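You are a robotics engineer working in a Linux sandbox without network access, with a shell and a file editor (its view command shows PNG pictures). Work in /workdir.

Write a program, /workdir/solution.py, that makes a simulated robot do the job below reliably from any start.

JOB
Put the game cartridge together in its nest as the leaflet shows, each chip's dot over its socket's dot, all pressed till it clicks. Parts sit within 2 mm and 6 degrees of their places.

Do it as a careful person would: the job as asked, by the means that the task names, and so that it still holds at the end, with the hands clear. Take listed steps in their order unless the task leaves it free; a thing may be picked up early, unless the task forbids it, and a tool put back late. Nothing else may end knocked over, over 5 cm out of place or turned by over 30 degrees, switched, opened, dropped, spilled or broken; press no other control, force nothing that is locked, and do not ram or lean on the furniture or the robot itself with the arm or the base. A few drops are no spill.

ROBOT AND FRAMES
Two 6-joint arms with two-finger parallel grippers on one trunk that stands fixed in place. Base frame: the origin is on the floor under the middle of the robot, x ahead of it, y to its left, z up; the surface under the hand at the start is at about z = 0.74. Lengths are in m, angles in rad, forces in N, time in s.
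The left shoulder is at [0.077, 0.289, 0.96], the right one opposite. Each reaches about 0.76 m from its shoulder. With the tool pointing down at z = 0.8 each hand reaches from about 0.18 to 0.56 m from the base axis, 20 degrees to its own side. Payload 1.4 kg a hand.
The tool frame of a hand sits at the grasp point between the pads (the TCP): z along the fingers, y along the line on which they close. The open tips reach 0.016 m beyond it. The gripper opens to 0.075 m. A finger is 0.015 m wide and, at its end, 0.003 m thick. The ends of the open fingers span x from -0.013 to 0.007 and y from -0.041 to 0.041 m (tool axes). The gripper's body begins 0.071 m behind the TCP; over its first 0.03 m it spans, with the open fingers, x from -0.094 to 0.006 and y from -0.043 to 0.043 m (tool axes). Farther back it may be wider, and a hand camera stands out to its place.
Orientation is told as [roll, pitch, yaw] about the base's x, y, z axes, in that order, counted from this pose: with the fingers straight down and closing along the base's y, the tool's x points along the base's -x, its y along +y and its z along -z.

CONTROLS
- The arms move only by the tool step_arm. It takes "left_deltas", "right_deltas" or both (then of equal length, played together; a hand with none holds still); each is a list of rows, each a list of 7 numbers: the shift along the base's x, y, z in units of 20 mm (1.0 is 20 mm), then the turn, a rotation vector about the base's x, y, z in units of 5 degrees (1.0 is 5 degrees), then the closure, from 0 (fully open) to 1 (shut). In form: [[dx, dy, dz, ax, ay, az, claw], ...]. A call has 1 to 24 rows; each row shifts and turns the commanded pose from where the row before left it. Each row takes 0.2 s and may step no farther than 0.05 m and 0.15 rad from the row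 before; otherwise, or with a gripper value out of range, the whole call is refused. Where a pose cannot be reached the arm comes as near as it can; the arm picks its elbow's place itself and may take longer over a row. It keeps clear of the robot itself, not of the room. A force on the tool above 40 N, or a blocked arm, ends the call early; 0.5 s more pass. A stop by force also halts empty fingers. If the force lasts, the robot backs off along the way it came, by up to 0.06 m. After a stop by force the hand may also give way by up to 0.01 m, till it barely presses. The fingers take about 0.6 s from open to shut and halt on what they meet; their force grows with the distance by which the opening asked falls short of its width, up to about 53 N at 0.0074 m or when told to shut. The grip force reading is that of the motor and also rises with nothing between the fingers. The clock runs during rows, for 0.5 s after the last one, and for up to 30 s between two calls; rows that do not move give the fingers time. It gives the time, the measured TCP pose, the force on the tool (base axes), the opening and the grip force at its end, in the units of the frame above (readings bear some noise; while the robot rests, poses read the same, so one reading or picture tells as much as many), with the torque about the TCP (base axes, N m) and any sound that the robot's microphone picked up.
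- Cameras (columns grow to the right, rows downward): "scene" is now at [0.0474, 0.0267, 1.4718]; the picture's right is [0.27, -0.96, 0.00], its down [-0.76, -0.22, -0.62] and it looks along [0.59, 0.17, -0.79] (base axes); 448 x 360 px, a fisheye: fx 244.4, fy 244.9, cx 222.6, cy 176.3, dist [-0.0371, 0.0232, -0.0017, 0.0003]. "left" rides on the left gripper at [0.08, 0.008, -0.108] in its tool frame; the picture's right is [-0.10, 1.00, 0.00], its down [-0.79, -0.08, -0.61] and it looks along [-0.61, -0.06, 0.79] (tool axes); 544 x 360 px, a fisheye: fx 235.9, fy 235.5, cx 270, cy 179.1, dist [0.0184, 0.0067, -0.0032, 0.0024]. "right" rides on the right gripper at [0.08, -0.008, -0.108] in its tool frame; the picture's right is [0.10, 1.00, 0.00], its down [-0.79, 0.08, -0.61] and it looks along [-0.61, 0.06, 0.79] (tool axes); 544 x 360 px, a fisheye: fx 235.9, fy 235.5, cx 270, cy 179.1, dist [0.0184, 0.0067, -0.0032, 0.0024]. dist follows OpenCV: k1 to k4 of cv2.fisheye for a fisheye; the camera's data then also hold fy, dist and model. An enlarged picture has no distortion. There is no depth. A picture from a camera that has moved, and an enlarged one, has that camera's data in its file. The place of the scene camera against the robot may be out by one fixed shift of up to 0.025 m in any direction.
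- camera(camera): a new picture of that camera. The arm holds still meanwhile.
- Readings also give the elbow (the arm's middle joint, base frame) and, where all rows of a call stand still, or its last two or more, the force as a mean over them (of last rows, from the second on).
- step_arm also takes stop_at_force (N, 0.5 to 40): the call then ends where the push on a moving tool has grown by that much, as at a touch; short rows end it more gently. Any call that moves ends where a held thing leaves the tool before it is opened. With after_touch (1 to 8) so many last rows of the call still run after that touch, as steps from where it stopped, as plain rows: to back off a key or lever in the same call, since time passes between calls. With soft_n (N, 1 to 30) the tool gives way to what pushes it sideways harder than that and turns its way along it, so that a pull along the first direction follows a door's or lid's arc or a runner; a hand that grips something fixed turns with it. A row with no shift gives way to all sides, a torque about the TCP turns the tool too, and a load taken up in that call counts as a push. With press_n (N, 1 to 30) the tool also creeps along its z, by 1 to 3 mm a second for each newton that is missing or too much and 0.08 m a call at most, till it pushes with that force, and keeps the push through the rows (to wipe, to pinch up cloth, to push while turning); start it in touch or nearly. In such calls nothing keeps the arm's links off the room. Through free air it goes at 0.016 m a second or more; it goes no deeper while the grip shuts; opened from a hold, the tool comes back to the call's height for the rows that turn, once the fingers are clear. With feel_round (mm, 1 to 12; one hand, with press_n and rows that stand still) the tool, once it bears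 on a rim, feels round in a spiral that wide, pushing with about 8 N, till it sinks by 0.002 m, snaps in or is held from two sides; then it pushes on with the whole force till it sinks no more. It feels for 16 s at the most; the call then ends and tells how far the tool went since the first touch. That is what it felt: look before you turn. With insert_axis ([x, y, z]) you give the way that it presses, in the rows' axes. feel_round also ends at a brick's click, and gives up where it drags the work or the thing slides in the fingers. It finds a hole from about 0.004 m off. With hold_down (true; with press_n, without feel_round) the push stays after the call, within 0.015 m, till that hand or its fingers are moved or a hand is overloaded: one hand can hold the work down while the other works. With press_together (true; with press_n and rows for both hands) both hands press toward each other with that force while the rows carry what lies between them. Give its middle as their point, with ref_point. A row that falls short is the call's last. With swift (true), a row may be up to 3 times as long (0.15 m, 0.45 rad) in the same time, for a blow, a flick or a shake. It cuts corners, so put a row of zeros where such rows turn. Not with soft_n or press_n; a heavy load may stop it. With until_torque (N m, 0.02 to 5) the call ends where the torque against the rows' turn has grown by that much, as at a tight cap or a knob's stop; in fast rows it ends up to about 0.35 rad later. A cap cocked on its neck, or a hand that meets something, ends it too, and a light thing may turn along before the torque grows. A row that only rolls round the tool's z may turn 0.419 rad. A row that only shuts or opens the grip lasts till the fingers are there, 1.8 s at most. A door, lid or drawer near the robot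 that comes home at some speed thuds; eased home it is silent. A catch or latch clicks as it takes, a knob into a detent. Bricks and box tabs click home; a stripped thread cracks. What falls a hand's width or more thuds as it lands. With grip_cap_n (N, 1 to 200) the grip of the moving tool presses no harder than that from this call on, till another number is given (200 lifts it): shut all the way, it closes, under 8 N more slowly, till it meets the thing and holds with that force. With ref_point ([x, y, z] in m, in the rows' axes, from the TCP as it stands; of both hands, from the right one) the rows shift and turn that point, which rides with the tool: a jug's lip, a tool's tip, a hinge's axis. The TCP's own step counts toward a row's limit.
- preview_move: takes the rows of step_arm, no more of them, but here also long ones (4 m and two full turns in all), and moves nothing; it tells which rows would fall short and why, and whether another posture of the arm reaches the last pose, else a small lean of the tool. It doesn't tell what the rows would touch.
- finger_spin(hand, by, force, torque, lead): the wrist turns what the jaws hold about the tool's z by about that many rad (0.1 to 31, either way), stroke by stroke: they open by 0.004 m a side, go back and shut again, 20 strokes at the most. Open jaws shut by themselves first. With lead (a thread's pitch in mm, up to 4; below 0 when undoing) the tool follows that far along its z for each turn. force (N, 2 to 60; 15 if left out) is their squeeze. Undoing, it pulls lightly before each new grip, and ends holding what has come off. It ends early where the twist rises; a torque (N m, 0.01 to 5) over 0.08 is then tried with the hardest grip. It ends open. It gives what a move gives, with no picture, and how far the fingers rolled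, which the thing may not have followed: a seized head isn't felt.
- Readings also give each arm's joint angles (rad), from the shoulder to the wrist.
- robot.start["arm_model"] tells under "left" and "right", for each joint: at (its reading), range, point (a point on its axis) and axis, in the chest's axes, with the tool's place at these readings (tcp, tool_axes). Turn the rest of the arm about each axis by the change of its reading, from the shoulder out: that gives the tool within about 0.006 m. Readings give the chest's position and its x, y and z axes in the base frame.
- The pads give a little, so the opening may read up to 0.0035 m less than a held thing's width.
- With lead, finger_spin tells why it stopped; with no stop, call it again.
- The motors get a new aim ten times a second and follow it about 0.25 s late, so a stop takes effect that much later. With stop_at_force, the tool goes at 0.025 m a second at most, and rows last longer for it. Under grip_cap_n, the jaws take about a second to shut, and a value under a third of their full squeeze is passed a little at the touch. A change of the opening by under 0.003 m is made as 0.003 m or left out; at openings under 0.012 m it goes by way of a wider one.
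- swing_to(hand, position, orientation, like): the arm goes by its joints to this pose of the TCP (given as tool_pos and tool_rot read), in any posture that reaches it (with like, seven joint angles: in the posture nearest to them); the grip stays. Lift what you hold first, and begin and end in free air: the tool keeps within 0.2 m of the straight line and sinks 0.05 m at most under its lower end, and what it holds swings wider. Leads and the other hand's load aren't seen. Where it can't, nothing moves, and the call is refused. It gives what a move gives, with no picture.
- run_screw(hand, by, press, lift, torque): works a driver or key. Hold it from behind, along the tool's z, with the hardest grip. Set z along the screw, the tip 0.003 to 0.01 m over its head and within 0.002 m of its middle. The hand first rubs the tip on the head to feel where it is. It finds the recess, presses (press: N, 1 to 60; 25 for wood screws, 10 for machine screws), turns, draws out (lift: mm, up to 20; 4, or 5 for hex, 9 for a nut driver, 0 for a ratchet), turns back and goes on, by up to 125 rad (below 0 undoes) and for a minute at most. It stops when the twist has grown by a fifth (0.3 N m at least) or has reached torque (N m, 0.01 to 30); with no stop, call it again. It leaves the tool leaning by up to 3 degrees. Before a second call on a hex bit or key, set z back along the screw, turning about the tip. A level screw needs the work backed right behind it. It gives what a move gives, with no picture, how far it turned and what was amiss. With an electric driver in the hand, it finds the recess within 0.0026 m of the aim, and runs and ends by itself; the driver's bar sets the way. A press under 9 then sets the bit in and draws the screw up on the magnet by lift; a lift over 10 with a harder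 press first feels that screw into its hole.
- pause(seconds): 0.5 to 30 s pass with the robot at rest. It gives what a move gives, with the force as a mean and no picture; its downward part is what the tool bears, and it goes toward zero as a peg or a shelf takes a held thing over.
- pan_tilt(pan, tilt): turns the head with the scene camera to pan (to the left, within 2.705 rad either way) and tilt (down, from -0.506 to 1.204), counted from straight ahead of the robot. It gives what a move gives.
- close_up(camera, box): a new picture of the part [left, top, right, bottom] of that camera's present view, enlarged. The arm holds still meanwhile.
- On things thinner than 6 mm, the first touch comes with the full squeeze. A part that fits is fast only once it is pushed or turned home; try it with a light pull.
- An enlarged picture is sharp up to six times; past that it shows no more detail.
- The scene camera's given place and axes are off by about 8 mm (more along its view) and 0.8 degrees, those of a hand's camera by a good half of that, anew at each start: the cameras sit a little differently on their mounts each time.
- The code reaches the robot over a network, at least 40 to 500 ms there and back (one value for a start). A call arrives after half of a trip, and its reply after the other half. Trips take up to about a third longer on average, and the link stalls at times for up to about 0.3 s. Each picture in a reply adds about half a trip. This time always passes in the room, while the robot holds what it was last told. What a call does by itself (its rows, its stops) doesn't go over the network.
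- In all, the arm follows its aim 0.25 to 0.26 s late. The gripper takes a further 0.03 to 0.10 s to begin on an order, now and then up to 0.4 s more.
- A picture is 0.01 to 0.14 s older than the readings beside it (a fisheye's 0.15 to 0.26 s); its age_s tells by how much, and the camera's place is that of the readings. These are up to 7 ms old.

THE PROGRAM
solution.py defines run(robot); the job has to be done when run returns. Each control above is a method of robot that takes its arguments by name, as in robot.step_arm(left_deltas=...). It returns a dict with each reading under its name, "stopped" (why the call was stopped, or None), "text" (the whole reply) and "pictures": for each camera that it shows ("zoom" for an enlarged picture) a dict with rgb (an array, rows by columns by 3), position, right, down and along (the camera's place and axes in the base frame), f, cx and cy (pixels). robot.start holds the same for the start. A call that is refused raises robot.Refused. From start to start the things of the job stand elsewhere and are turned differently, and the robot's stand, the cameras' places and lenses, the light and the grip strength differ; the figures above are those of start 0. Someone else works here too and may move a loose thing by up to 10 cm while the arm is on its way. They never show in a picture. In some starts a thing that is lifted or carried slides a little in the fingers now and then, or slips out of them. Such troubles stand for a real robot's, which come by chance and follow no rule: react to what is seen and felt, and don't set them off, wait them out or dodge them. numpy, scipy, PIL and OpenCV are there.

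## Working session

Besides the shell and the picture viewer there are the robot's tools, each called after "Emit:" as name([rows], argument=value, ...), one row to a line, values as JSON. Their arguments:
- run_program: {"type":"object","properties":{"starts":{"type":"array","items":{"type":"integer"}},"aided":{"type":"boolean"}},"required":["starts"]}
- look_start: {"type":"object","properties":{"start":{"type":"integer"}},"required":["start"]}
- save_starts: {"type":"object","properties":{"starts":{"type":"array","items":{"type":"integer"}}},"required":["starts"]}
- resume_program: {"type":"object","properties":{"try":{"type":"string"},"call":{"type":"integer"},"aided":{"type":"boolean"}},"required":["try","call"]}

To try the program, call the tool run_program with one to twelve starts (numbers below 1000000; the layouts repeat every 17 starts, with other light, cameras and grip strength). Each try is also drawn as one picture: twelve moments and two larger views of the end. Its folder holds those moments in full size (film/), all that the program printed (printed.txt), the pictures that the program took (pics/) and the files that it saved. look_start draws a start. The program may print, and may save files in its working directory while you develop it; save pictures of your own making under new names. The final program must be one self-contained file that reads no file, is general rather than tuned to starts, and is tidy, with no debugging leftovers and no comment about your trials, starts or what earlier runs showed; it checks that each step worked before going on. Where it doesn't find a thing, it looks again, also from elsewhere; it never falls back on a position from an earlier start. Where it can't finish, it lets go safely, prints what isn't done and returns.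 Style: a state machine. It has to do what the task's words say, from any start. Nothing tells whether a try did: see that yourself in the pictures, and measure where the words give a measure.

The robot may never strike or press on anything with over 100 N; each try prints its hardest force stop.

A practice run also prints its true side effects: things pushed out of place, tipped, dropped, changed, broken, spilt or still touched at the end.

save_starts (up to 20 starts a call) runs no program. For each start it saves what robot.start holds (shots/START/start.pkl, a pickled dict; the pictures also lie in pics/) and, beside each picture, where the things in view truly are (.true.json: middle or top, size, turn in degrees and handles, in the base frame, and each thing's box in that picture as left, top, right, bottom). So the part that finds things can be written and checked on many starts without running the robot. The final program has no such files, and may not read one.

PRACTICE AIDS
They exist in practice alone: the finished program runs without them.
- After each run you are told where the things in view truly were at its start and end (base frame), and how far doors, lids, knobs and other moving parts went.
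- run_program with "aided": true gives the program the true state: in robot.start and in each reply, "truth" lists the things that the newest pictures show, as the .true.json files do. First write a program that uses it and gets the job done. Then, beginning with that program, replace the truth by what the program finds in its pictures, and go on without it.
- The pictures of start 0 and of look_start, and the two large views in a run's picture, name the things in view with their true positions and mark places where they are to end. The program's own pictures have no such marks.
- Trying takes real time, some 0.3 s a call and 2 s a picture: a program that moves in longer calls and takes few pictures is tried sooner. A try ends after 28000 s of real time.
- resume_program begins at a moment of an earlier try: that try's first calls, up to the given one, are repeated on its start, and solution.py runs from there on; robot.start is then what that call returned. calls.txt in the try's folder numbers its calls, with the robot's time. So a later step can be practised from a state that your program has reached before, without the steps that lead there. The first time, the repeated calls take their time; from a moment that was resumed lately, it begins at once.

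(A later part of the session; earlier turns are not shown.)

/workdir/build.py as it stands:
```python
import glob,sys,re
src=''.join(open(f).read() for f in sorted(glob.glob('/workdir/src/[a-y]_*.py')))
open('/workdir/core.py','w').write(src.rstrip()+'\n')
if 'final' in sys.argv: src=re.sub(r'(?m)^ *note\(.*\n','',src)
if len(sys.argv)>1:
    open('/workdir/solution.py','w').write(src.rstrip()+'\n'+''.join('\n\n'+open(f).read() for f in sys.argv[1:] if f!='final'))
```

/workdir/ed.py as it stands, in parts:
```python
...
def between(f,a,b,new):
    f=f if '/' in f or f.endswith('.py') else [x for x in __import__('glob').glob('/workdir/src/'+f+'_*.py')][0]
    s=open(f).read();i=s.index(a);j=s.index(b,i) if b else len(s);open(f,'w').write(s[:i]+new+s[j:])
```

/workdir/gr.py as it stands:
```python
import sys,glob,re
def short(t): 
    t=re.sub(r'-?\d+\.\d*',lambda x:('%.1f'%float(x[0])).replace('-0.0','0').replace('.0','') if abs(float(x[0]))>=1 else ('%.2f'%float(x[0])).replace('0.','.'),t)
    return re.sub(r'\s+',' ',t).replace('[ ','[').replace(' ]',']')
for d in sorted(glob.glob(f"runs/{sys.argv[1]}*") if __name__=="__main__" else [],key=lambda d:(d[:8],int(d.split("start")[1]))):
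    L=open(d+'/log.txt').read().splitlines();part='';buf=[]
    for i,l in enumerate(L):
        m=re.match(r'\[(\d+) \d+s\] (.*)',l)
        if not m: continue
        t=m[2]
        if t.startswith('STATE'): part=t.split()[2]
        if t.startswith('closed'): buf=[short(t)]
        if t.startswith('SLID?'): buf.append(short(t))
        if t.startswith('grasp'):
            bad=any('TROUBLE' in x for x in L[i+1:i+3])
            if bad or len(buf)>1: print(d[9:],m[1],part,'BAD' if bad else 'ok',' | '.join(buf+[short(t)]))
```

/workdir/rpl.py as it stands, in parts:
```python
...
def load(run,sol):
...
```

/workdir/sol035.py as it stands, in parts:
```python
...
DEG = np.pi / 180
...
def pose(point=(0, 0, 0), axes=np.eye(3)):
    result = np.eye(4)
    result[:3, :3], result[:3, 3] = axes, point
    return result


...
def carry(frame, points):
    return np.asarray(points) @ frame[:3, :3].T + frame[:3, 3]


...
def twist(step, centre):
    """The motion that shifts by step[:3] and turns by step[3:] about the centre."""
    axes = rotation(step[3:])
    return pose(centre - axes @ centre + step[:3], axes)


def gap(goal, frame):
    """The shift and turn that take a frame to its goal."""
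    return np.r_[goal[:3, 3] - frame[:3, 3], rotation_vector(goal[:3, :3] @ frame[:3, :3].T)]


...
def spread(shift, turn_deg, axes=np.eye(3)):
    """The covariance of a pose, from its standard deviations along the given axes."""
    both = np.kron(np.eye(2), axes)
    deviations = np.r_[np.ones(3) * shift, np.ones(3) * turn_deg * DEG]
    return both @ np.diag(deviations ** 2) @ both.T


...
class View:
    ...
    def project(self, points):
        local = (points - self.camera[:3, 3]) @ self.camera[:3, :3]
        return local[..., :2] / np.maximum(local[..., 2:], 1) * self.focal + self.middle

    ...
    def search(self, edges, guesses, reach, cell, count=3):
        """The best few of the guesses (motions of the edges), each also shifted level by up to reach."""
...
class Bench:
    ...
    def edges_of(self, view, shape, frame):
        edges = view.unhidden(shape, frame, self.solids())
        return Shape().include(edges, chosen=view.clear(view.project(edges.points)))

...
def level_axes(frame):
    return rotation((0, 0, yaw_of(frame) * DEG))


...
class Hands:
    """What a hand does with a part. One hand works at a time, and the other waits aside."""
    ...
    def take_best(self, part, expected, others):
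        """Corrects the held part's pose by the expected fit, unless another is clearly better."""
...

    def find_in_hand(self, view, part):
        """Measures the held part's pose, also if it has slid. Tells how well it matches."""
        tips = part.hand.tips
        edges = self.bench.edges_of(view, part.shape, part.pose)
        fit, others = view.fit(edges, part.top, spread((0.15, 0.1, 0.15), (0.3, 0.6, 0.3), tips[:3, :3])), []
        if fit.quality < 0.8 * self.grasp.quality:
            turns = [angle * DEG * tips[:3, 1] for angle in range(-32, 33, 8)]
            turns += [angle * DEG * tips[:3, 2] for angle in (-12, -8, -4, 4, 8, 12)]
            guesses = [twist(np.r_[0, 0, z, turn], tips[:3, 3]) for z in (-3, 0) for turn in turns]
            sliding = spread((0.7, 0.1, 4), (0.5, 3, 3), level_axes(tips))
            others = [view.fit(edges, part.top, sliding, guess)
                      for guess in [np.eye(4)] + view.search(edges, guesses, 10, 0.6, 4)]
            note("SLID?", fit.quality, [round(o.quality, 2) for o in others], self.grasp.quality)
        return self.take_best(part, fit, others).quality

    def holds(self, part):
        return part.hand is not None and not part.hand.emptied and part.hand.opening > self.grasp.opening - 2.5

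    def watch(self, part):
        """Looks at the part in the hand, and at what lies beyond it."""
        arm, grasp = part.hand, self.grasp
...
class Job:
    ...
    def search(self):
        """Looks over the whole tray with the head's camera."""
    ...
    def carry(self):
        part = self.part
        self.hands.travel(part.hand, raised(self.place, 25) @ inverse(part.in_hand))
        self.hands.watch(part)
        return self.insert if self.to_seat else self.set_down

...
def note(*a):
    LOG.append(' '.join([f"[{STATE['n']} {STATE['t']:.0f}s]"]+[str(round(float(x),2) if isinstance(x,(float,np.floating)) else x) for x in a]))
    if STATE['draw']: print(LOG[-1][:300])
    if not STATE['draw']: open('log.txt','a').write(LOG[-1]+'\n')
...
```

```bash
cd /workdir && cat sl.py; ls -t *.py | head -8; grep -c "SLID " runs/035_start*/log.txt; grep -c "SLID " runs/024_start*/log.txt
```

```text
import sys,glob,re
from gr import short
import os
for d in sorted(sum((glob.glob(f'runs/{p}*') for p in sys.argv[1:]),[])):
    if not os.path.exists(d+'/log.txt'): continue
    L=open(d+'/log.txt').read().splitlines();part='';last=''
    for i,l in enumerate(L):
        m=re.match(r'\[(\d+) \d+s\] (.*)',l)
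        if not m: continue
        t=m[2]
        if t.startswith('STATE'): part=' '.join(t.split()[1:3])
        if t.startswith('watch') and (last.startswith('SLID?') or 'SLID ' in ''.join(L[i+1:i+2])): print(d[5:],m[1],part,short(last) if last.startswith('SLID?') else '',short(t))
        last=t
t7.py
rpl.py
zc.py
solution.py
core.py
mkstate.py
reg.py
ls.py
runs/035_start29/log.txt:1
runs/035_start30/log.txt:2
runs/035_start31/log.txt:3
runs/035_start32/log.txt:0
runs/035_start33/log.txt:0
runs/035_start34/log.txt:0
runs/035_start35/log.txt:0
runs/035_start36/log.txt:2
runs/035_start37/log.txt:0
runs/035_start38/log.txt:2
runs/035_start39/log.txt:0
runs/035_start40/log.txt:0
runs/024_start17/log.txt:0
runs/024_start18/log.txt:0
runs/024_start19/log.txt:0
runs/024_start20/log.txt:0
runs/024_start21/log.txt:1
runs/024_start22/log.txt:1
runs/024_start23/log.txt:0
runs/024_start24/log.txt:1
runs/024_start25/log.txt:0
runs/024_start26/log.txt:1
runs/024_start27/log.txt:1
runs/024_start28/log.txt:1
```

```bash
cd /workdir && cat src/d_arm.py src/f_plan.py
```

```text
# ---------------------------------------------------------------- the arms

JOINTS = [0, 1, 3, 4, 5, 6]
WRIST = np.arange(6) >= 3
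TCP_TO_TIPS = pose((0, 0, 16))
FULL_OPENING = 75.0
ROW_SHIFT, ROW_TURN, ROWS_PER_CALL = 45.0, 0.14, 24


class Chain:
    """An arm's kinematics in the robot's base frame, for many postures at once."""

    def __init__(self, start, side):
        model, chest = start["arm_model"][side], np.array(start["chest position"])
        self.zero = np.array(model["at"])[JOINTS]
        self.pivots = 1000 * (np.array(model["point"])[JOINTS] + chest)
        axes = np.array(model["axis"])[JOINTS]
        self.axes = axes / np.linalg.norm(axes, axis=1)[:, None]
        left, _, right = np.linalg.svd(np.array(model["tool_axes"]).T)
        self.tips = pose(1000 * (np.array(model["tcp"]) + chest), left @ right) @ TCP_TO_TIPS
        self.low, self.high = np.array(model["range"])[JOINTS].T + [[0.03], [-0.03]]
        self.low[2] = 0.36  # keeps the elbow bent
        self.high[0] = 1.12  # keeps the elbow off the trunk

    def forward(self, angles):
        """The fingertips' poses and their Jacobians."""
        angles = np.asarray(angles)
        frame = np.broadcast_to(np.eye(4), angles.shape[:-1] + (4, 4))
        axes, pivots = [], []
        for k, (axis, pivot) in enumerate(zip(self.axes, self.pivots)):
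            axes.append(frame[..., :3, :3] @ axis)
            pivots.append(frame[..., :3, :3] @ pivot + frame[..., :3, 3])
            spin = np.zeros((4, 4))
            spin[:3, :3], spin[:3, 3] = np.cross(np.eye(3), axis), np.cross(pivot, axis)
            angle = (angles[..., k] - self.zero[k])[..., None, None]
            frame = frame @ (np.eye(4) + np.sin(angle) * spin + (1 - np.cos(angle)) * spin @ spin)
        frame = frame @ self.tips
        axes, pivots = np.stack(axes, -2), np.stack(pivots, -2)
        columns = np.concatenate([np.cross(axes, frame[..., None, :3, 3] - pivots), axes], -1)
        return frame, np.swapaxes(columns, -1, -2)

    def first_guess(self, goals):
        def bearing(vectors):
            return np.arctan2(vectors[..., 1], vectors[..., 0])

        def wrapped(angle):
            return (angle + np.pi) % (2 * np.pi) - np.pi

        upright = np.array([0, 0.7, 1.4, 0.9, np.pi / 2, 0])
        frame, jacobian = self.forward(upright)
        swing = wrapped(bearing(goals[:, :3, 3] - self.pivots[0]) - bearing(frame[:3, 3] - self.pivots[0]))
        roll = wrapped(bearing(goals[:, :3, 1]) - bearing(frame[:3, 1]) - swing)
        angles = np.tile(upright, (len(goals), 1))
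        angles[:, 0], angles[:, 5] = swing * jacobian[5, 0], roll * jacobian[5, 5]
        return angles

    def solve(self, goals, offsets, angles=None):
        """Joint readings for the goals, given the joints' offsets, and whether each is reached."""
        angles = self.first_guess(goals) if angles is None else angles
        scale = np.array([1, 1, 1, 200, 200, 200])
        for _ in range(25):
            frames, jacobians = self.forward(angles + offsets)
            turn = np.cross(frames[:, :3, :3], goals[:, :3, :3], axis=1).sum(2) / 2
            errors = np.c_[goals[:, :3, 3] - frames[:, :3, 3], turn] * scale
            if np.abs(errors).max() < 0.01:
                break
            transposed = np.swapaxes(jacobians, 1, 2) * scale
            normal = transposed @ np.swapaxes(transposed, 1, 2) + 20 * np.eye(6)
            steps = np.linalg.solve(normal, transposed @ errors[..., None])[..., 0]
            steps /= np.maximum(1, np.abs(steps).max(1, keepdims=True) / 0.4)
            angles = np.clip(angles + steps, self.low, self.high)
        return angles, np.abs(errors).max(1) < 0.5


def by_sense(table, way):
    return np.where(way > 0, table[1], table[0])


class Arm:
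    """One arm: where its fingertips truly are, and how to move its soft, sticky joints.

    A Kalman filter holds the errors of the six joint readings and of the base's place
    on the tray (x, y, z, yaw); every picture of known things corrects them.
    """

    # Per joint; where there are two rows, the first is for turning backward.
    USUAL_LAG = np.array([[-7, -26, -11, -14, -11, -11], [7, 17, 9, 7, 11, 10]]) / 1000
    BREAKAWAY = np.array([[0, -15, 0, 0, 0, 0], [0, 5, 0, 0, 0, 0]]) / 1000
    LEAST_STEP = np.array([[4, 25, 7, 7, 4.5, 6], [4, 13, 7, 7, 4.5, 6]]) / 1000
    STEP_SCATTER = np.array([[1.5, 7, 3.5, 3, 2, 2], [1.5, 3.5, 3.5, 3, 2, 2]]) / 1000
    LAG_SCATTER = np.array([3, 6, 6, 5, 3, 3]) / 1000
    STIFFNESS = np.array([80, 80, 80, 40, 10, 10]) * 1000

    def __init__(self, robot, side):
        self.robot, self.side, self.chain = robot, side, Chain(robot.start, side)
        self.read(robot.start)
        self.aim, self.aim_doubt = self.angles, spread(3, 0.7)
        self.closure = 0.0
        self.lag = self.USUAL_LAG.copy()
        self.base = pose((0, 0, -MAT_HEIGHT))
        self.errors = np.zeros(10)
        self.doubt = np.diag(np.r_[0.015, 0.02, 0.02, 0.04, 0.04, 0.04, 20, 20, 8, 0.02] ** 2)
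        self.seen_at = self.angles
        self.camera = None
        self.emptied = False
        self.snaps = self.pops = 0

    def read(self, reading):
        """The tool's pose is read more finely than the joints, so it refines their angles."""
        roll, pitch, yaw = np.diag(reading[self.side + "_tool_rot"])
        tool = pose(1000 * np.array(reading[self.side + "_tool_pos"]),
                    rotation(yaw) @ rotation(pitch) @ rotation(roll) @ DOWN)
        coarse = np.array(reading[self.side + "_joint angles"])[JOINTS]
        frame, jacobian = self.chain.forward(coarse)
        self.reading = reading
        self.angles = coarse + np.linalg.lstsq(jacobian, gap(tool @ TCP_TO_TIPS, frame), rcond=1e-4)[0]

    @property
    def opening(self):
        return 1000 * self.reading[self.side + "_gripper_width"]

    def footing(self):
        return pose(self.errors[6:9], rotation((0, 0, self.errors[9]))) @ self.base

    def tips_and_jacobian(self):
        frame, jacobian = self.chain.forward(self.angles + self.errors[:6])
        footing = self.footing()
        return footing @ frame, np.kron(np.eye(2), footing[:3, :3]) @ jacobian

    @property
    def tips(self):
        return self.tips_and_jacobian()[0]

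    def solve(self, goals, angles=None):
        return self.chain.solve(inverse(self.footing()) @ np.array(goals), self.errors[:6], angles)

    # The filter

    def sensitivity(self):
        tips, jacobian = self.tips_and_jacobian()
        swing = np.r_[np.cross((0, 0, 1), tips[:3, 3] - self.errors[6:9]), 0, 0, 1]
        return np.c_[jacobian, np.eye(6)[:, :3], swing]

    def expect(self):
        """The covariance of the fingertips' pose, grown by the way since the last picture."""
        way = np.abs(self.angles - self.seen_at)
        self.seen_at = self.angles
        self.doubt[:6, :6] += np.diag(0.0017 ** 2 + (0.008 * way) ** 2 + (0.005 * np.linalg.norm(way)) ** 2)
        sensitivity = self.sensitivity()
        return sensitivity @ self.doubt @ sensitivity.T

    def correct(self, tips, information):
        sensitivity = self.sensitivity()
        shared = self.doubt @ sensitivity.T
        expected = sensitivity @ shared
        for _ in range(3):
            self.errors += shared @ np.linalg.solve(expected, gap(tips, self.tips))
        self.doubt -= shared @ np.linalg.solve(np.eye(6) + information @ expected, information) @ shared.T
        self.doubt = (self.doubt + self.doubt.T) / 2

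    # Motion

    def send(self, rows, **options):
        self.read(self.robot.step_arm(**{self.side + "_deltas": np.array(rows).tolist()}, **options))
        heard = " ".join(line for line in self.reading["text"].splitlines() if line.startswith("heard"))
        self.snaps += heard.count("snap") + heard.count("click")
        self.pops += heard.count("pop")
        self.emptied |= "left the tool" in (self.reading["stopped"] or "")

    def play(self, aims, rest=1, **options):
        """Leads the joints' aims through the given postures, a row or more for each."""
        rows = []
        for aim in list(aims) + [aims[-1]] * rest:
            for count in itertools.count(1):
                frames = self.chain.forward(np.linspace(self.aim, aim, count + 1))[0] @ inverse(TCP_TO_TIPS)
                steps = np.array([gap(after, before) for before, after in zip(frames, frames[1:])])
                if (np.linalg.norm(steps.reshape(-1, 2, 3), axis=2) < (ROW_SHIFT, ROW_TURN)).all():
                    break
            rows += [np.r_[step[:3] / 20, step[3:] / (5 * DEG), self.closure] for step in steps]
            self.aim = aim
        for first in range(0, len(rows), ROWS_PER_CALL):
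            self.send(rows[first:first + ROWS_PER_CALL], **options)
            if self.reading["stopped"] or "out of reach" in self.reading["text"]:
                self.aim, self.aim_doubt, self.lag = self.angles, spread(8, 1.5), self.USUAL_LAG.copy()
                return False
        return True

    def follow(self, postures, free=True):
        """Takes the joints through the postures, leading each by what friction holds it back.

        A longer way begins with a row that only takes up this slack, so that all joints start together.
        """
        origin = self.angles
        way = np.diff(np.vstack([origin, postures]), axis=0)
        turning = np.abs(way) > 1e-4
        aims = postures + np.where(turning, by_sense(self.lag, way), self.lag.mean(0))
        if len(aims) > 1:
            aims[0] += by_sense(self.BREAKAWAY, way[0]) * (way.sum(0) * np.sign(way[0]) > 0.012)
            aims = np.vstack([aims[0] - way[0], aims])
        done = self.play(aims)
        if done and free:
            self.learn_lag(self.angles - origin, way[-1] * turning[-1], way.sum(0))
        return done

    def learn_aim(self, turned, last_way):
        """The motors' true aim is not told. The joints that turned show it by how far they trail."""
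        frame, jacobian = self.chain.forward(self.angles)
        effect = np.linalg.pinv(jacobian)
        effect[:, 3:] = effect[:, 3:] @ frame[:3, :3]
        shared = self.aim_doubt @ effect[turned].T
        gain = shared @ np.linalg.inv(effect[turned] @ shared + np.diag(self.LAG_SCATTER[turned] ** 2))
        surprise = self.aim - self.angles - by_sense(self.lag, last_way)
        self.aim = self.aim - effect @ gain @ surprise[turned]
        self.aim_doubt += spread(0.05, 0.01) - gain @ shared.T

    def learn_lag(self, moved, last_way, whole_way):
        self.learn_aim((np.abs(moved) > 0.006) & (moved * last_way > 0), last_way)
        for joint in np.flatnonzero(last_way):
            sense = int(last_way[joint] > 0)
            if abs(moved[joint]) > 0.003:
                surprise = np.clip((self.aim - self.angles)[joint] - self.lag[sense, joint], -0.015, 0.015)
                self.lag[:, joint] += 0.1 * surprise
                self.lag[sense, joint] += 0.2 * surprise
            elif abs(whole_way[joint]) > 0.99 * self.LEAST_STEP[sense, joint]:
                self.lag[:, joint] += 0.1 * self.USUAL_LAG[sense, joint]
                self.lag[sense, joint] += 0.2 * self.USUAL_LAG[sense, joint]
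        self.lag = np.clip(self.lag, self.USUAL_LAG - 0.018, self.USUAL_LAG + 0.018)

    def way_to(self, goal, end, speed):
        """Postures up to the end: along a straight line, or, for a swing, at its height."""
        start, origin = self.angles, self.tips
        way = gap(goal, origin)
        count = int(np.ceil(max(1, np.linalg.norm(way[:3]) / (0.2 * speed), 1.25 * np.abs(end - start).max() / ROW_TURN)))
        shares = np.r_[np.arange(1, count), count - 0.25, count][:, None] / count
        postures, line = start + shares * (end - start), origin[:3, 3] + shares * way[:3]
        frames = self.footing() @ self.chain.forward(postures + self.errors[:6])[0]
        frames[:, :3, 3] = line
        straight, reached = self.solve(frames, postures)
        if reached.all() and np.linalg.norm(way[3:]) < 0.3:
            return straight
        lifting = np.array([0, 1, 0, -1, 0, 0])
        for _ in range(3):
            frames, jacobians = self.chain.forward(postures + self.errors[:6])
            short = line[:, 2] - (self.footing() @ frames)[:, 2, 3]
            postures = postures + np.outer(short / (jacobians[:, 2] @ lifting), lifting)
        return np.clip(postures, self.chain.low, self.chain.high)

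    def move(self, goal, speed=150, free=True):
        """Tells whether the hand got to the goal. If it is stopped, it goes back the way it came."""
        (end,), (reached,) = self.solve([goal])
        if not reached:
            return False
        postures = np.vstack([self.angles, self.way_to(goal, end, speed)])
        if self.follow(postures[1:], free):
            return True
        if not self.emptied:
            self.follow(postures[np.abs(postures - self.angles).sum(1).argmin()::-1])
        return False

    def best_step(self, wanted, tolerance):
        """The joints' step that best makes a small shift and turn, and the scaled error that it leaves.

        A sticky joint makes no step below its least one, but for the wrist's, which overshoot and come back.
        """
        weighted, target = tolerance @ self.tips_and_jacobian()[1], tolerance @ wanted
        best_cost, best = np.inf, None
        for chosen in list(itertools.product((False, True), repeat=6))[1:]:
            moving, step = np.array(chosen), np.zeros(6)
            step[moving] = np.linalg.lstsq(weighted[:, moving], target, rcond=None)[0]
            step = np.sign(step) * np.maximum(np.abs(step), by_sense(self.LEAST_STEP, step)) * ~WRIST
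            step[moving & WRIST] = np.linalg.lstsq(weighted[:, moving & WRIST], target - weighted @ step, rcond=None)[0]
            scatter = weighted * by_sense(self.STEP_SCATTER, step) * moving
            cost = ((weighted @ step - target) ** 2).sum() + (scatter ** 2).sum()
            if cost < best_cost:
                best_cost, best = cost, step
        return best, np.linalg.norm(weighted @ best - target)

    def nudge(self, step):
        goal = np.clip(self.angles + step, self.chain.low, self.chain.high)
        least = by_sense(self.LEAST_STEP, step)
        overshoot = (step + 1.5 * np.sign(step) * least) * (np.abs(step) < least)
        if overshoot.any() and not self.follow((self.angles + overshoot)[None]):
            return False
        return self.follow(np.where(step, goal, self.angles)[None])

    def slant(self):
        """How the fingertips shift and turn for each mm that the shoulder alone lifts them."""
        column = self.tips_and_jacobian()[1][:, 1]
        return column / column[2]

    def sink(self, depth):
        """Down by the shoulder alone, which lets no other joint's friction spoil the way."""
        step = np.eye(6)[1] * -depth / self.tips_and_jacobian()[1][2, 1]
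        first = self.angles + np.where(step > 0, self.lag[1], self.lag.mean(0))
        return self.play([first + share * step for share in (0.4, 0.6, 0.8, 1)])

    def push(self, force):
        """Bears straight down, by the joints' stiffness, with about this force (N)."""
        jacobian = self.tips_and_jacobian()[1]
        self.doubt[:6, :6] += np.eye(6) * (0.0001 * force) ** 2
        return self.play([self.angles + self.lag.mean(0) - force * jacobian[2] / self.STIFFNESS], 2)

    def set_opening(self, opening, **options):
        self.closure = float(np.clip(1 - opening / FULL_OPENING, 0, 1))
        self.play([self.aim], **options)


# ---------------------------------------------------------------- choosing grips and ways

PITCHES = range(-20, 46, 5)
TRAVEL_HEIGHT = 42.0
RELAY_COST = 3.0


def tips_on(point, yaw_deg, pitch_deg, depth, most_ahead=np.inf):
    """The hand that reaches the depth below a point, with the dipped part of its pads round it.

    Leaning pads dip with one corner; that lies at most so far ahead of the point.
    """
    x, height = np.mgrid[-16:PAD_HALF_WIDTH:0.2, -PAD_REACH:12:0.2].reshape(2, -1)
    outline = x > np.minimum(-PAD_HALF_WIDTH, finger_section(0)[0] - 0.842 * height)
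    pad = carry(hand_pose((0, 0, 0), 0, pitch_deg), np.c_[x, 0 * x, -height][outline])
    corner = pad[pad[:, 2].argmin()]
    middle = pad[pad[:, 2] < corner[2] + depth, 0].mean()
    if abs(pitch_deg) > 7:
        middle = np.clip(middle, corner[0] - most_ahead, corner[0] + most_ahead)
    return level(*point, yaw_deg) @ hand_pose((-middle, 0, -corner[2] - depth), 0, pitch_deg)


def hand_points(opening):
    """Points on the fingers, the gripper's body, the wrist and the camera."""
    points = []
    for side, height in itertools.product((-1, 1), (-PAD_REACH, 0, 2, 4, 7, 11, 18, 27, 50)):
        back, inner, outer = finger_section(max(height, 0))
        for x in np.linspace(back, FINGER_FRONT, 7 if height < 12 else 3):
            points += [(x, side * (opening / 2 + y), -height) for y in (inner, outer)]
    points += itertools.product((-94, -44, 6), (-55, 0, 55), (-87, -130))
    points += itertools.product((-85, -5), (-35, 35), (-190, -260))
    points += itertools.product((65, 105), (-30, 30), (-100, -135))
    return np.array(points)


class Grip:
    """A way for one arm to hold a part: the fingertips' pose in the part's frame."""

    def __init__(self, arm, tips, width, cost=0.0):
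        self.arm, self.tips, self.width, self.cost = arm, tips, width, cost


def grip_on(part):
    """The grip that the part is held with, if it is."""
    return part.hand and Grip(part.hand, inverse(part.in_hand), part.hand.opening)


class Planner:
    def __init__(self, bench):
        self.bench = bench
        self.failed_poses = []

    def grips(self, part):
        """Leaning pads reach deeper, where there is room, since they hold with a corner."""
        grips = []
        for yaw, pitch, offset in itertools.product((0, 90, 180, 270), PITCHES, part.grip_offsets):
            width = part.size[1 - yaw // 90 % 2]
            if width > FULL_OPENING - 12:
                continue
            middle = carry(level(0, 0, part.size[2], yaw), (offset, 0, 0))
            full = part.grip_depth + min(abs(pitch) / 20, 1.4 if part.is_round else 0.8)
            cost = (pitch / 25) ** 2 + abs(offset) / 15 + (width < 12) + 0.6 * (part.is_round and abs(pitch) > 7)
            for depth in {full, min(part.grip_depth, 5.0)}:
                tips = tips_on(middle, yaw, pitch, depth, 3 if part.is_round else np.inf)
                grips += [Grip(arm, tips, width, cost + 1.5 * (depth < full)) for arm in self.bench.arms]
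        return grips

    def blocked(self, frames, opening, part=None, margin=0.3):
        """Whether the hand, at each of these poses, would meet something other than the part."""
        points = hand_points(opening) @ np.swapaxes(frames[:, :3, :3], 1, 2) + frames[:, None, :3, 3]
        x, y, z = np.moveaxis(points, 2, 0)
        over_mat = ((points[..., :2] > MAT_LOW) & (points[..., :2] < MAT_HIGH)).all(2)
        hit = z < np.where(over_mat, 0, TABLE) - 1.8
        hit |= (x > LEAFLET_FOOT + LEAFLET_LEAN * z - 6 - 3 * margin) & (np.abs(y) < 220) & (z < 270)
        for shape, place in self.bench.solids(without=part):
            local = carry(inverse(place), points)
            for low, high in shape.boxes:
                hit |= ((local > low - margin) & (local < high + (margin, margin, -0.3))).all(2)
        return hit.any(1)

    def crowding(self, frames, opening, part):
        """What it costs to work close to other things; infinite where the hand does not fit."""
        return np.where(self.blocked(frames, opening, part), np.inf, self.blocked(frames, opening, part, 2.2) * 0.7)

    def room(self, tips, width, part, give=0.0):
        """By how much the fingers can open around a part, if the hand may give way aside by this share of it."""
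        def fits(room):
            frames = np.array([tips @ pose((0, side * give * room, 0)) for side in (-1, 0, 1)])
            return not self.blocked(frames, width + room, part, 0.5 if give else 1).all()

        return max([3.5] + [room for room in (5, 7, 10) if fits(room)])

    def strain(self, arm, frames):
        """What it costs the arm to work at each of these poses; infinite out of its reach.

        It moves poorly with a joint near its limit, with its elbow nearly straight, across the chest,
        and with the back of its gripper at the trunk.
        """
        backs = carry(inverse(arm.footing()), frames[:, :3] @ (-94, 0, -110, 1))
        cost = 4.0 * (np.hypot(backs[:, 0], backs[:, 1]) < 205)
        for height in 0, 20:
            angles, reached = arm.solve(raised(frames, height))
            near_limit = np.maximum(0, 1 - np.minimum(angles - arm.chain.low, arm.chain.high - angles) / 0.15)
            stretched = np.maximum(0, 0.85 - angles[:, 2]) / 0.2
            across_chest = np.clip((angles[:, :2] - (0.82, 1.04)) / 0.1, 0, 1).prod(1)
            cost += np.where(reached, 1.2 * (near_limit ** 2).sum(1) + stretched ** 2 + 2 * across_chest, np.inf)
        for failed in (frame for other, frame in self.failed_poses if other is arm):
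            near = np.linalg.norm(frames[:, :2, 3] - failed[:2, 3], axis=1) < 25
            cost += near * ((frames[:, :3, :3] * failed[:3, :3]).sum((1, 2)) > 1 + 2 * np.cos(12 * DEG))
        return cost

    def costs(self, part, grips, places):
        """For each grip and each place of the part: the cost, and which of its like turns is meant."""
        turned = np.array([[place @ level(0, 0, 0, 360 * k / part.turns) for k in range(part.turns)] for place in places])
        costs = np.zeros((len(grips), len(places), part.turns))
        for arm, width in {(grip.arm, grip.width) for grip in grips}:
            chosen = [k for k, grip in enumerate(grips) if (grip.arm, grip.width) == (arm, width)]
            frames = np.array([turned @ grips[k].tips for k in chosen]).reshape(-1, 4, 4)
            cost = self.strain(arm, frames)
            open_to = np.flatnonzero(np.isfinite(cost))
            cost[open_to] += self.crowding(frames[open_to], width + 3.5, part)
            costs[chosen] = cost.reshape(len(chosen), len(places), part.turns)
        costs += np.array([grip.cost for grip in grips])[:, None, None] / 2
        return costs.min(2), turned[np.arange(len(places)), costs.argmin(2)]

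    def relay_places(self, part):
        """Level places, turned every way, where the part may be put down to be taken anew."""
        others = [carry(place, box) for shape, place in self.bench.solids(without=part)
                  for low, high in shape.boxes for box in [list(itertools.product(*zip(low, high)))]]
        low, high = np.min(others, 1)[:, :2], np.max(others, 1)[:, :2]
        room = part.radius + 6
        spots = [(x, y, 0) for x, y in itertools.product((-135, -105, -75), range(-175, 176, 35))
                 if np.linalg.norm(np.maximum(0, np.maximum(low - (x, y), (x, y) - high)), axis=1).min() > max(room, 28)]
        spots = sorted(spots, key=lambda spot: np.linalg.norm(spot))[:6]
        if part.size[2] == CHIP_HEIGHT:
            taken = [other.likely_at if other.pose is None else other.pose[:3, 3]
                     for other in self.bench.parts if other is not part]
            spots += [pad for pad in PADS if all(
                point is None or np.linalg.norm(np.subtract(point, pad)[:2]) > 45 for point in taken)]
        places = [level(*spot, yaw) for spot in spots for yaw in range(0, 360 // part.turns, 30)]
        return places + ([part.taken_from] if part.hand else [])

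    def resting_place(self, part, held):
        """A free place that the hand can bring the part to."""
        costs, poses = self.costs(part, [held], self.relay_places(part))
        if not np.isfinite(costs.min()):
            raise Trouble("there is no free place in reach")
        return poses[0, costs.argmin()]

    def route(self, part, seat, held=None):
        """The first leg of the best way to the seat: a grip, the part's pose in it, and where it goes."""
        grips = self.grips(part) + ([held] if held else [])
        places = [part.pose, seat]
        for widen in False, True:
            if widen:
                places += self.relay_places(part)
            costs, poses = self.costs(part, grips, places)
            if held:
                costs[:, 0] = np.inf
                costs[-1, 0] = 0
            legs = (costs[:, :, None] + costs[:, None]).min(0)
            detour = np.array([np.linalg.norm(place[:3, 3] - part.pose[:3, 3]) / 400 for place in places])
            rest = np.full(len(places), np.inf)
            for _ in range(3):
                rest[1] = 0
                rest = RELAY_COST + detour + (legs + rest).min(1)
            rest[:2] = np.inf, 0
            totals = costs[:, :1] + costs + rest
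            if totals.min() < RELAY_COST + 1:
                break
        if not np.isfinite(totals.min()):
            raise Trouble("no arm can bring it to its seat")
        grip, place = np.unravel_index(totals.argmin(), totals.shape)
        chosen = grips[grip]
        if chosen is not held and part.pose[2, 3] < 1:
            # On the bare mat the pads reach no deeper than the part's foot.
            chosen.tips = raised(chosen.tips, max(0, -0.2 - carry(chosen.tips, hand_points(0))[:, 2].min()))
        return chosen, poses[grip, 0], poses[grip, place], place == 1

    def viewpoint(self, point, height, arms, avoid_yaws=()):
        """One of the arms (the first by choice) and a pose from which its camera sees the point."""
        choices = list(itertools.product(range(-120, 121, 30), range(-15, 46, 10)))
        frames = np.array([hand_pose(np.add(point, (0, 0, height)), yaw, pitch)
                           @ pose((-height * (0.25 + min(pitch, 0) * DEG), 0, 0)) for yaw, pitch in choices])
        barred = self.blocked(frames, FULL_OPENING)
        costs = np.array([self.strain(arm, frames) + np.where(barred, np.inf, rank) + [
            (pitch / 20) ** 2 + abs(yaw - yaw_of(arm.tips)) / 200 + 3 * any(abs(yaw - other) < 50 for other in avoid_yaws)
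            for yaw, pitch in choices] for rank, arm in enumerate(arms)])
        if not np.isfinite(costs.min()):
            raise Trouble("no hand gets there to look")
        arm, choice = np.unravel_index(costs.argmin(), costs.shape)
        return arms[arm], frames[choice]

    def pressing_pose(self, part, seat, arms):
        """One of the arms (the first by choice) and a pose with its shut fingers on the seated part."""
        choices = list(itertools.product(range(-180, 180, 15), PITCHES))
        frames = np.array([tips_on(carry(seat, (0, 0, part.size[2])), *choice, 0.3) for choice in choices])
        crowding = self.crowding(frames, 0, part)
        costs = np.array([self.strain(arm, frames) + crowding + 3 * rank + [
            (pitch / 20) ** 2 + abs(yaw - yaw_of(arm.tips)) / 200 for yaw, pitch in choices]
            for rank, arm in enumerate(arms)])
        if not np.isfinite(costs.min()):
            raise Trouble("no hand gets there to press")
        arm, choice = np.unravel_index(costs.argmin(), costs.shape)
        return arms[arm], frames[choice]
```

```bash
cd /workdir && python3 - <<'E'
from ed import *
between('g','    def find_in_hand(self, view, part):','    def holds(self, part):','''    def find_in_hand(self, view, part):
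        """Measures the held part's pose, also if it has slid. Tells how well it matches."""
        tips = part.hand.tips
        edges = self.bench.edges_of(view, part.shape, part.pose)
        fit, others = view.fit(edges, part.top, spread((0.15, 0.1, 0.15), (0.3, 0.6, 0.3), tips[:3, :3])), []
        sliding = spread((0.7, 0.1, 4), (0.5, 3, 3), level_axes(tips))
        if fit.quality < 0.8 * self.grasp.quality:
            # Light alone can shift one edge. If the part has sunk, all its edges have gone up the picture.
            others = [view.fit(edges, part.top, sliding, pose((0, 0, z))) for z in (0, -1.5, -3, -4.5)]
            others = [other for other in others if other.matched and (
                view.project(edges.points) - view.project(carry(other.motion, edges.points)))[:, 1].min() > 1.5]
        if max(other.quality for other in [fit] + others) < 0.5 * self.grasp.quality:
            turns = [angle * DEG * tips[:3, 1] for angle in range(-32, 33, 8)]
            turns += [angle * DEG * tips[:3, 2] for angle in (-12, -8, -4, 4, 8, 12)]
            guesses = [twist(np.r_[0, 0, z, turn], tips[:3, 3]) for z in (-3, 0) for turn in turns]
            others += [view.fit(edges, part.top, sliding, guess) for guess in view.search(edges, guesses, 10, 0.6, 4)]
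        note("SLID?", fit.quality, [round(o.quality, 2) for o in others], self.grasp.quality) if others else 0
        return self.take_best(part, fit, others).quality

''')
E
python3 build.py; cat ed.py; cat > t8.py <<'E'
import sys,numpy as np,rpl,core
core.note=lambda *a:0
run,sol=sys.argv[1:3]
S,play=rpl.load(run,sol)
old=S.Hands.find_in_hand
def both(self,view,part):
    p,i=part.pose.copy(),part.in_hand.copy()
    core.Hands.take_best
    qn=core.Hands.find_in_hand(self,view,part);new=S.gap(part.pose,p)*S.U
    part.pose,part.in_hand=p.copy(),i.copy()
    q=old(self,view,part);o=S.gap(part.pose,p)*S.U
    if np.abs(new-o).max()>0.05 or np.linalg.norm(o[:3])>1: print(run,S.STATE['n'],part.name,'g%.2f'%self.grasp.quality,'old %.2f'%q,o.round(1),'new %.2f'%qn,new.round(1),file=sys.stderr)
    return q
S.Hands.find_in_hand=both
play()
E
(for s in 29 30 31 ; do python3 t8.py 035_start$s sol035.py; done) > o1.txt 2>&1 &
(for s in 36 38 40; do python3 t8.py 035_start$s sol035.py; done) > o2.txt 2>&1; wait; cat o1.txt o2.txt
```

```text
def rep(f,a,b,n=1):
    f=f if '/' in f or f.endswith('.py') else [x for x in __import__('glob').glob('/workdir/src/'+f+'_*.py')][0]
    s=open(f).read();assert s.count(a)>=1,('missing',f,a[:60]);assert n==0 or s.count(a)==n,('count',s.count(a),a[:60]);open(f,'w').write(s.replace(a,b))
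def between(f,a,b,new):
    f=f if '/' in f or f.endswith('.py') else [x for x in __import__('glob').glob('/workdir/src/'+f+'_*.py')][0]
    s=open(f).read();i=s.index(a);j=s.index(b,i) if b else len(s);open(f,'w').write(s[:i]+new+s[j:])
035_start29 309 tin shield g1.00 old 0.92 [ 0.  -0.1 -1.4 -2.1 -0.  -0.1] new 0.92 [ 0.  -0.1 -1.7  1.3 -0.  -0. ]
035_start30 276 coin cell g0.89 old 0.75 [ 0.   0.4 -0.3 -8.7 -0.  -0.2] new 0.56 [ 0.   0.  -0.  -0.3  0.  -0. ]
035_start30 280 coin cell g0.80 old 0.85 [-0.  -0.4  0.5  4.4  0.  -0.2] new 0.58 [ 0.  -0.1  0.1 -0.5 -0.  -0. ]
035_start31 395 tin shield g0.97 old 0.97 [ -0.   -2.   -9.5 -22.3  -0.1  -2.3] new 0.74 [-0.   0.   0.   0.1  0.1 -0.1]
035_start31 399 tin shield g0.97 old 0.49 [ 0.1 -0.5 -5.2 -2.1  0.  -0.7] new 0.51 [ 0.1 -0.5 -5.2 -2.1  0.  -0.7]
035_start31 401 tin shield g0.92 old 0.50 [  0.   -1.4  -4.2 -15.4  -0.6  -3.6] new 0.50 [  0.   -1.4  -4.2 -15.4  -0.6  -3.6]
035_start36 310 coin cell g0.75 old 0.68 [-0.   0.1 -1.   8.7 -0.1 -0.2] new 0.54 [ 0.   0.   0.   0.  -0.1  0. ]
035_start36 376 tin shield g0.97 old 1.00 [ 0.   0.1  0.3  2.7 -0.  -0.9] new 0.72 [ 0.  -0.2  0.2  1.  -0.  -0. ]
035_start36 381 tin shield g1.00 old 0.93 [ 0.   0.3 -1.  15.8  0.2 -0.8] new 0.55 [-0.   0.3  0.3 -0.5  0.  -0. ]
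035_start38 354 coin cell g0.68 old 0.85 [ 0.1  0.4  2.2 -1.  -0.   0. ] new 0.49 [ 0.1 -0.2  0.1  0.1  0.  -0. ]
035_start38 433 tin shield g1.00 old 1.00 [-0.  -0.   0.7 -1.9 -0.  -1.2] new 0.67 [-0.   0.3  0.2 -0.4  0.  -0. ]
```

```bash
cd /workdir && grep -n "def find_in_hand" -A18 sol024.py | head -30; grep -H "SLID " runs/024_start*/log.txt
```

```text
1494:    def find_in_hand(self, view, part):
1495-        """Measures the held part's pose, also if it has slid. Tells how well it matches."""
1496-        tips = part.hand.tips
1497-        edges = self.bench.edges_of(view, part.shape, part.pose)
1498-        fit, others = view.fit(edges, part.top, spread((0.15, 0.1, 0.15), (0.3, 0.6, 0.3), tips[:3, :3])), []
1499-        if fit.quality < 0.8 * self.grasp.quality:
1500-            turns = [angle * DEG * tips[:3, 1] for angle in range(-32, 33, 8)]
1501-            turns += [angle * DEG * tips[:3, 2] for angle in (-12, -8, -4, 4, 8, 12)]
1502-            guesses = [twist(np.r_[0, 0, z, turn], tips[:3, 3]) for z in (-3, 0) for turn in turns]
1503-            sliding = spread((0.7, 0.1, 4), (0.5, 3, 3), level_axes(tips))
1504-            others = [view.fit(edges, part.top, sliding, guess)
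1505-                      for guess in [np.eye(4)] + view.search(edges, guesses, 10, 0.6, 4)]
1506-            note("SLID?", fit.quality, [round(o.quality, 2) for o in others], self.grasp.quality)
1507-        return self.take_best(part, fit, others).quality
1508-
1509-    def holds(self, part):
1510-        return part.hand is not None and not part.hand.emptied and part.hand.opening > self.grasp.opening - 2.5
1511-
1512-    def watch(self, part):
runs/024_start21/log.txt:[347 384s] SLID [ 0.25 -0.03 -0.92  0.03 -2.74  0.07]
runs/024_start22/log.txt:[441 553s] SLID [-0.29 -0.   -0.69 -0.32 -0.94 -1.28]
runs/024_start24/log.txt:[266 316s] SLID [ 0.3  -0.   -0.93  0.13 -3.77  0.36]
runs/024_start26/log.txt:[396 445s] SLID [0.66 0.02 1.26 0.07 6.57 0.55]
runs/024_start27/log.txt:[289 316s] SLID [ 0.09  0.01 -0.59  0.   -4.02  0.02]
runs/024_start28/log.txt:[488 618s] SLID [ 0.1  -0.   -0.8  -0.03 -1.88 -0.08]
```

```bash
cd /workdir && grep -H "SLID " runs/0{13,19,22}_start*/log.txt | head -30; python3 sl.py 019 022 035 | grep -i "front\|board" | head -20
```

```text
runs/013_start1/log.txt:[279 269s] SLID [-1.21 -0.01 -0.01  0.07 -0.01 -0.11]
runs/013_start2/log.txt:[32 40s] SLID [-1.16 -0.    0.02 -0.12 -0.32  0.27]
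runs/013_start2/log.txt:[308 331s] SLID [-1.18 -0.09 -0.79 -0.01 -1.62  0.  ]
runs/013_start2/log.txt:[413 452s] SLID [ 0.91  0.07  3.15 -0.42  2.15  0.07]
runs/013_start3/log.txt:[38 48s] SLID [-0.94 -0.05 -0.01 -0.05 -0.33  0.03]
runs/013_start3/log.txt:[331 378s] SLID [-1.07  0.01 -0.01 -0.1  -0.08  0.15]
runs/013_start5/log.txt:[36 50s] SLID [-0.54 -0.17 -0.08 -0.93 -0.39  0.11]
runs/013_start8/log.txt:[748 688s] SLID [ 1.17 -0.06  2.09  0.33 -0.82  0.84]
runs/013_start8/log.txt:[750 690s] SLID [-0.99  0.06  1.72  0.15 -1.59 -0.  ]
runs/019_start13/log.txt:[512 551s] SLID [-0.09  0.   -0.76  0.04 -2.57 -0.02]
runs/019_start13/log.txt:[515 554s] SLID [-0.07 -0.   -0.74  0.02 -2.84  0.2 ]
runs/019_start13/log.txt:[517 555s] SLID [ 0.06  0.02  1.65 -0.08  5.48  0.59]
runs/019_start3/log.txt:[273 341s] SLID [ 0.52 -0.03 -0.13  0.03 -7.58  0.15]
runs/019_start9/log.txt:[299 334s] SLID [ 0.85 -0.05  0.61 -0.01  0.04 -0.03]
runs/019_start9/log.txt:[576 667s] SLID [-0.81 -0.01  3.18 -0.   -2.36 -0.09]
runs/022_start10/log.txt:[238 284s] SLID [ 0.09  0.05 -0.61  0.08 -2.57  0.19]
runs/022_start11/log.txt:[570 753s] SLID [-0.03 -0.01  1.37 -0.03  1.2   0.25]
runs/022_start12/log.txt:[257 349s] SLID [ 0.24 -0.05 -0.37 -0.07 -4.35 -0.2 ]
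runs/022_start4/log.txt:[480 508s] SLID [-0.16 -0.11  3.84  0.29 -3.43 -0.25]
019_start9 576 carry front SLID? .44 [.90, .90, .90, .43] .97 watch .90 [-.81 -.01 3.2 -.00 -2.4 -.09]
022_start4 480 carry front SLID? .36 [.93, .93, .93, .40] .90 watch .93 [-.16 -.11 3.8 .29 -3.4 -.25]
```

```bash
cd /workdir && (python3 t8.py 019_start9 sol019.py) > o1.txt 2>&1 &
cd /workdir; (python3 t8.py 022_start4 sol022.py; python3 t8.py 022_start11 sol022.py ) > o2.txt 2>&1; wait; cat o1.txt o2.txt
```

```text
Traceback (most recent call last):
  File "/workdir/t8.py", line 15, in <module>
    play()
    ~~~~^^
  File "/workdir/rpl.py", line 22, in play
    with contextlib.redirect_stdout(io.StringIO()): S.Job(S.Recorder(Rep())).run()
                                                    ~~~~~~~~~~~~~~~~~~~~~~~~~~~~^^
  File "/workdir/sol019.py", line 1598, in run
    state = state()
  File "/workdir/sol019.py", line 1691, in pick
    self.hands.pick(self.part, self.grip)
    ~~~~~~~~~~~~~~~^^^^^^^^^^^^^^^^^^^^^^
  File "/workdir/sol019.py", line 1434, in pick
    if not self.close_on(part, grip):
           ~~~~~~~~~~~~~^^^^^^^^^^^^
  File "/workdir/sol019.py", line 1457, in close_on
    quality = self.find_in_hand(self.bench.look(arm), part, doubt, 1)
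TypeError: both() takes 3 positional arguments but 5 were given
Traceback (most recent call last):
  File "/workdir/t8.py", line 15, in <module>
    play()
    ~~~~^^
  File "/workdir/rpl.py", line 22, in play
    with contextlib.redirect_stdout(io.StringIO()): S.Job(S.Recorder(Rep())).run()
                                                    ~~~~~~~~~~~~~~~~~~~~~~~~~~~~^^
  File "/workdir/sol022.py", line 1615, in run
    state = state()
  File "/workdir/sol022.py", line 1708, in pick
    self.hands.pick(self.part, self.grip)
    ~~~~~~~~~~~~~~~^^^^^^^^^^^^^^^^^^^^^^
  File "/workdir/sol022.py", line 1451, in pick
    if not self.close_on(part, grip):
           ~~~~~~~~~~~~~^^^^^^^^^^^^
  File "/workdir/sol022.py", line 1474, in close_on
    quality = self.find_in_hand(self.bench.look(arm), part, doubt, 1)
TypeError: both() takes 3 positional arguments but 5 were given
Traceback (most recent call last):
  File "/workdir/t8.py", line 15, in <module>
    play()
    ~~~~^^
  File "/workdir/rpl.py", line 22, in play
    with contextlib.redirect_stdout(io.StringIO()): S.Job(S.Recorder(Rep())).run()
                                                    ~~~~~~~~~~~~~~~~~~~~~~~~~~~~^^
  File "/workdir/sol022.py", line 1615, in run
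    state = state()
  File "/workdir/sol022.py", line 1708, in pick
    self.hands.pick(self.part, self.grip)
    ~~~~~~~~~~~~~~~^^^^^^^^^^^^^^^^^^^^^^
  File "/workdir/sol022.py", line 1451, in pick
    if not self.close_on(part, grip):
           ~~~~~~~~~~~~~^^^^^^^^^^^^
  File "/workdir/sol022.py", line 1474, in close_on
    quality = self.find_in_hand(self.bench.look(arm), part, doubt, 1)
TypeError: both() takes 3 positional arguments but 5 were given
```

```bash
cd /workdir && sed -i 's/^def both(self,view,part):/def both(self,view,part,*a,**k):\n    if len(a)>1: return old(self,view,part,*a,**k)/; s/q=old(self,view,part);/q=old(self,view,part,*a,**k);/' t8.py; (python3 t8.py 019_start9 sol019.py) > o1.txt 2>&1 &
cd /workdir; sleep 1; (python3 t8.py 022_start4 sol022.py; python3 t8.py 022_start11 sol022.py ) > o2.txt 2>&1; wait; tail -n 12 o1.txt o2.txt | cut -c1-200
```

```text
==> o1.txt <==

==> o2.txt <==
```

```bash
cd /workdir && grep -n "find_in_hand" sol019.py sol022.py; grep -n "def find_in_hand" -A16 sol022.py
```

```text
sol019.py:1457:        quality = self.find_in_hand(self.bench.look(arm), part, doubt, 1)
sol019.py:1462:    def find_in_hand(self, view, part, doubt, usual_quality):
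sol019.py:1490:        quality = self.find_in_hand(view, part, spread((0.15, 0.1, 0.15), (0.3, 0.6, 0.3), arm.tips[:3, :3]),
sol022.py:1474:        quality = self.find_in_hand(self.bench.look(arm), part, doubt, 1)
sol022.py:1479:    def find_in_hand(self, view, part, doubt, usual_quality):
sol022.py:1507:        quality = self.find_in_hand(view, part, spread((0.15, 0.1, 0.15), (0.3, 0.6, 0.3), arm.tips[:3, :3]),
1479:    def find_in_hand(self, view, part, doubt, usual_quality):
1480-        """Corrects the held part's pose within the doubt, or beyond it if it has slid. Tells how well it matches."""
1481-        tips = part.hand.tips
1482-        edges = self.bench.edges_of(view, part.shape, part.pose)
1483-        fit = view.fit(edges, part.top, doubt)
1484-        if fit.quality < 0.8 * usual_quality:
1485-            turns = [angle * DEG * tips[:3, 1] for angle in range(-32, 33, 8)]
1486-            turns += [angle * DEG * tips[:3, 2] for angle in (-12, -8, -4, 4, 8, 12)]
1487-            guesses = [twist(np.r_[0, 0, z, turn], tips[:3, 3]) for z in (-3, 0) for turn in turns]
1488-            sliding = spread((0.7, 0.1, 4), (0.5, 3, 3), level_axes(tips))
1489-            others = [view.fit(edges, part.top, sliding, guess) for guess in view.search(edges, guesses, 10, 0.6, 4)]
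1490-            note("SLID?", fit.quality, [round(o.quality, 2) for o in others], usual_quality)
1491-            fit = max([fit] + [other for other in others if other.matched > 1.2 * fit.matched], key=lambda f: f.matched)
1492-        if fit.quality > 0.35:
1493-            part.pose = fit.motion @ part.pose
1494-            part.in_hand = inverse(tips) @ part.pose
1495-        return fit.quality
```

```bash
cd /workdir && sed -i 's/if len(a)>1: return/if len(a)>1 and a[1]==1 and type(a[1]) is int: return/' t8.py; (python3 t8.py 019_start9 sol019.py) > o1.txt 2>&1 &
cd /workdir; sleep 1; (python3 t8.py 022_start4 sol022.py; python3 t8.py 022_start11 sol022.py ) > o2.txt 2>&1; wait; tail -n 12 o1.txt o2.txt | cut -c1-200
```

```text
==> o1.txt <==
    ~~~~~~~~~~^^^^^^
  File "/workdir/sol019.py", line 1834, in _watch2
    v=_watch(self,*a,**k)
  File "/workdir/sol019.py", line 1490, in watch
    quality = self.find_in_hand(view, part, spread((0.15, 0.1, 0.15), (0.3, 0.6, 0.3), arm.tips[:3, :3]),
                                grasp.quality)
  File "/workdir/t8.py", line 10, in both
    qn=core.Hands.find_in_hand(self,view,part);new=S.gap(part.pose,p)*S.U
  File "/workdir/core.py", line 1566, in find_in_hand
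    return self.take_best(part, fit, others).quality
           ^^^^^^^^^^^^^^
AttributeError: 'Hands' object has no attribute 'take_best'

==> o2.txt <==
    ~~~~~~~~~~^^^^^^
  File "/workdir/sol022.py", line 1851, in _watch2
    v=_watch(self,*a,**k)
  File "/workdir/sol022.py", line 1507, in watch
    quality = self.find_in_hand(view, part, spread((0.15, 0.1, 0.15), (0.3, 0.6, 0.3), arm.tips[:3, :3]),
                                grasp.quality)
  File "/workdir/t8.py", line 10, in both
    qn=core.Hands.find_in_hand(self,view,part);new=S.gap(part.pose,p)*S.U
  File "/workdir/core.py", line 1566, in find_in_hand
    return self.take_best(part, fit, others).quality
           ^^^^^^^^^^^^^^
AttributeError: 'Hands' object has no attribute 'take_best'
```

```bash
cd /workdir && sed -i 's/^S.Hands.find_in_hand=both/S.Hands.find_in_hand=both;S.Hands.take_best=core.Hands.take_best/' t8.py; (python3 t8.py 019_start9 sol019.py) > o1.txt 2>&1 &
cd /workdir; sleep 1; (python3 t8.py 022_start4 sol022.py; python3 t8.py 022_start11 sol022.py ) > o2.txt 2>&1; wait; tail -n 12 o1.txt o2.txt | cut -c1-200
```

```text
==> o1.txt <==
019_start9 299 save chip g0.93 old 0.90 [-0.5  0.7 -0.6  0.   0.   0. ] new 0.90 [-0.5  0.7 -0.6  0.   0.   0. ]
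019_start9 576 front shell g0.97 old 0.90 [ 0.   0.3 -3.3  2.4  0.   0.1] new 0.90 [ 0.   0.3 -3.3  2.4  0.   0.1]

==> o2.txt <==
022_start4 360 coin cell g0.96 old 0.98 [ 0.  -0.3  0.2  3.   0.1  0. ] new 0.48 [ 0.  -0.1 -0.   0.9  0.   0. ]
022_start4 362 coin cell g0.98 old 0.98 [ 0.  -0.3  0.3  2.8  0.2  0.1] new 0.50 [ 0.  -0.1 -0.   0.9  0.1  0. ]
022_start4 365 coin cell g0.98 old 0.98 [ 0.  -0.4  0.4  2.8  0.2  0.1] new 0.50 [ 0.  -0.1 -0.   0.9  0.1  0. ]
022_start4 367 coin cell g0.98 old 0.98 [ 0.  -0.3  0.4  2.8 -0.   0.1] new 0.52 [-0.  -0.1 -0.   0.9 -0.   0. ]
022_start4 370 coin cell g0.98 old 0.98 [ 0.  -0.3  0.4  2.8 -0.   0.1] new 0.57 [-0.  -0.1 -0.   0.9 -0.   0. ]
022_start4 371 coin cell g0.98 old 0.98 [ 0.  -0.3  0.4  2.8 -0.   0.1] new 0.57 [-0.  -0.1 -0.   0.9 -0.   0. ]
022_start4 375 coin cell g0.93 old 0.93 [ 0.  -0.2  0.2  3.1  0.   0. ] new 0.46 [ 0.  -0.1 -0.   0.8  0.  -0. ]
022_start4 380 coin cell g0.91 old 0.93 [ 0.  -0.3  0.3  2.9  0.2  0. ] new 0.46 [-0.  -0.1 -0.   0.8  0.   0. ]
022_start4 383 coin cell g0.93 old 0.96 [ 0.  -0.3  0.3  2.9  0.2  0. ] new 0.52 [-0.  -0.   0.   0.5 -0.   0. ]
022_start4 387 coin cell g0.93 old 0.98 [ 0.  -0.3  0.2  2.9  0.3 -0.1] new 0.52 [ 0.  -0.1 -0.   0.9  0.1 -0. ]
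022_start4 480 front shell g0.90 old 0.93 [ 0.1  0.3 -3.8  3.4 -0.2  0.2] new 0.93 [ 0.1  0.3 -3.8  3.4 -0.2  0.2]
022_start11 570 tin shield g0.98 old 1.00 [ 0.   0.  -1.4 -1.2  0.  -0.2] new 1.00 [ 0.   0.  -1.4 -1.2  0.  -0.2]
```

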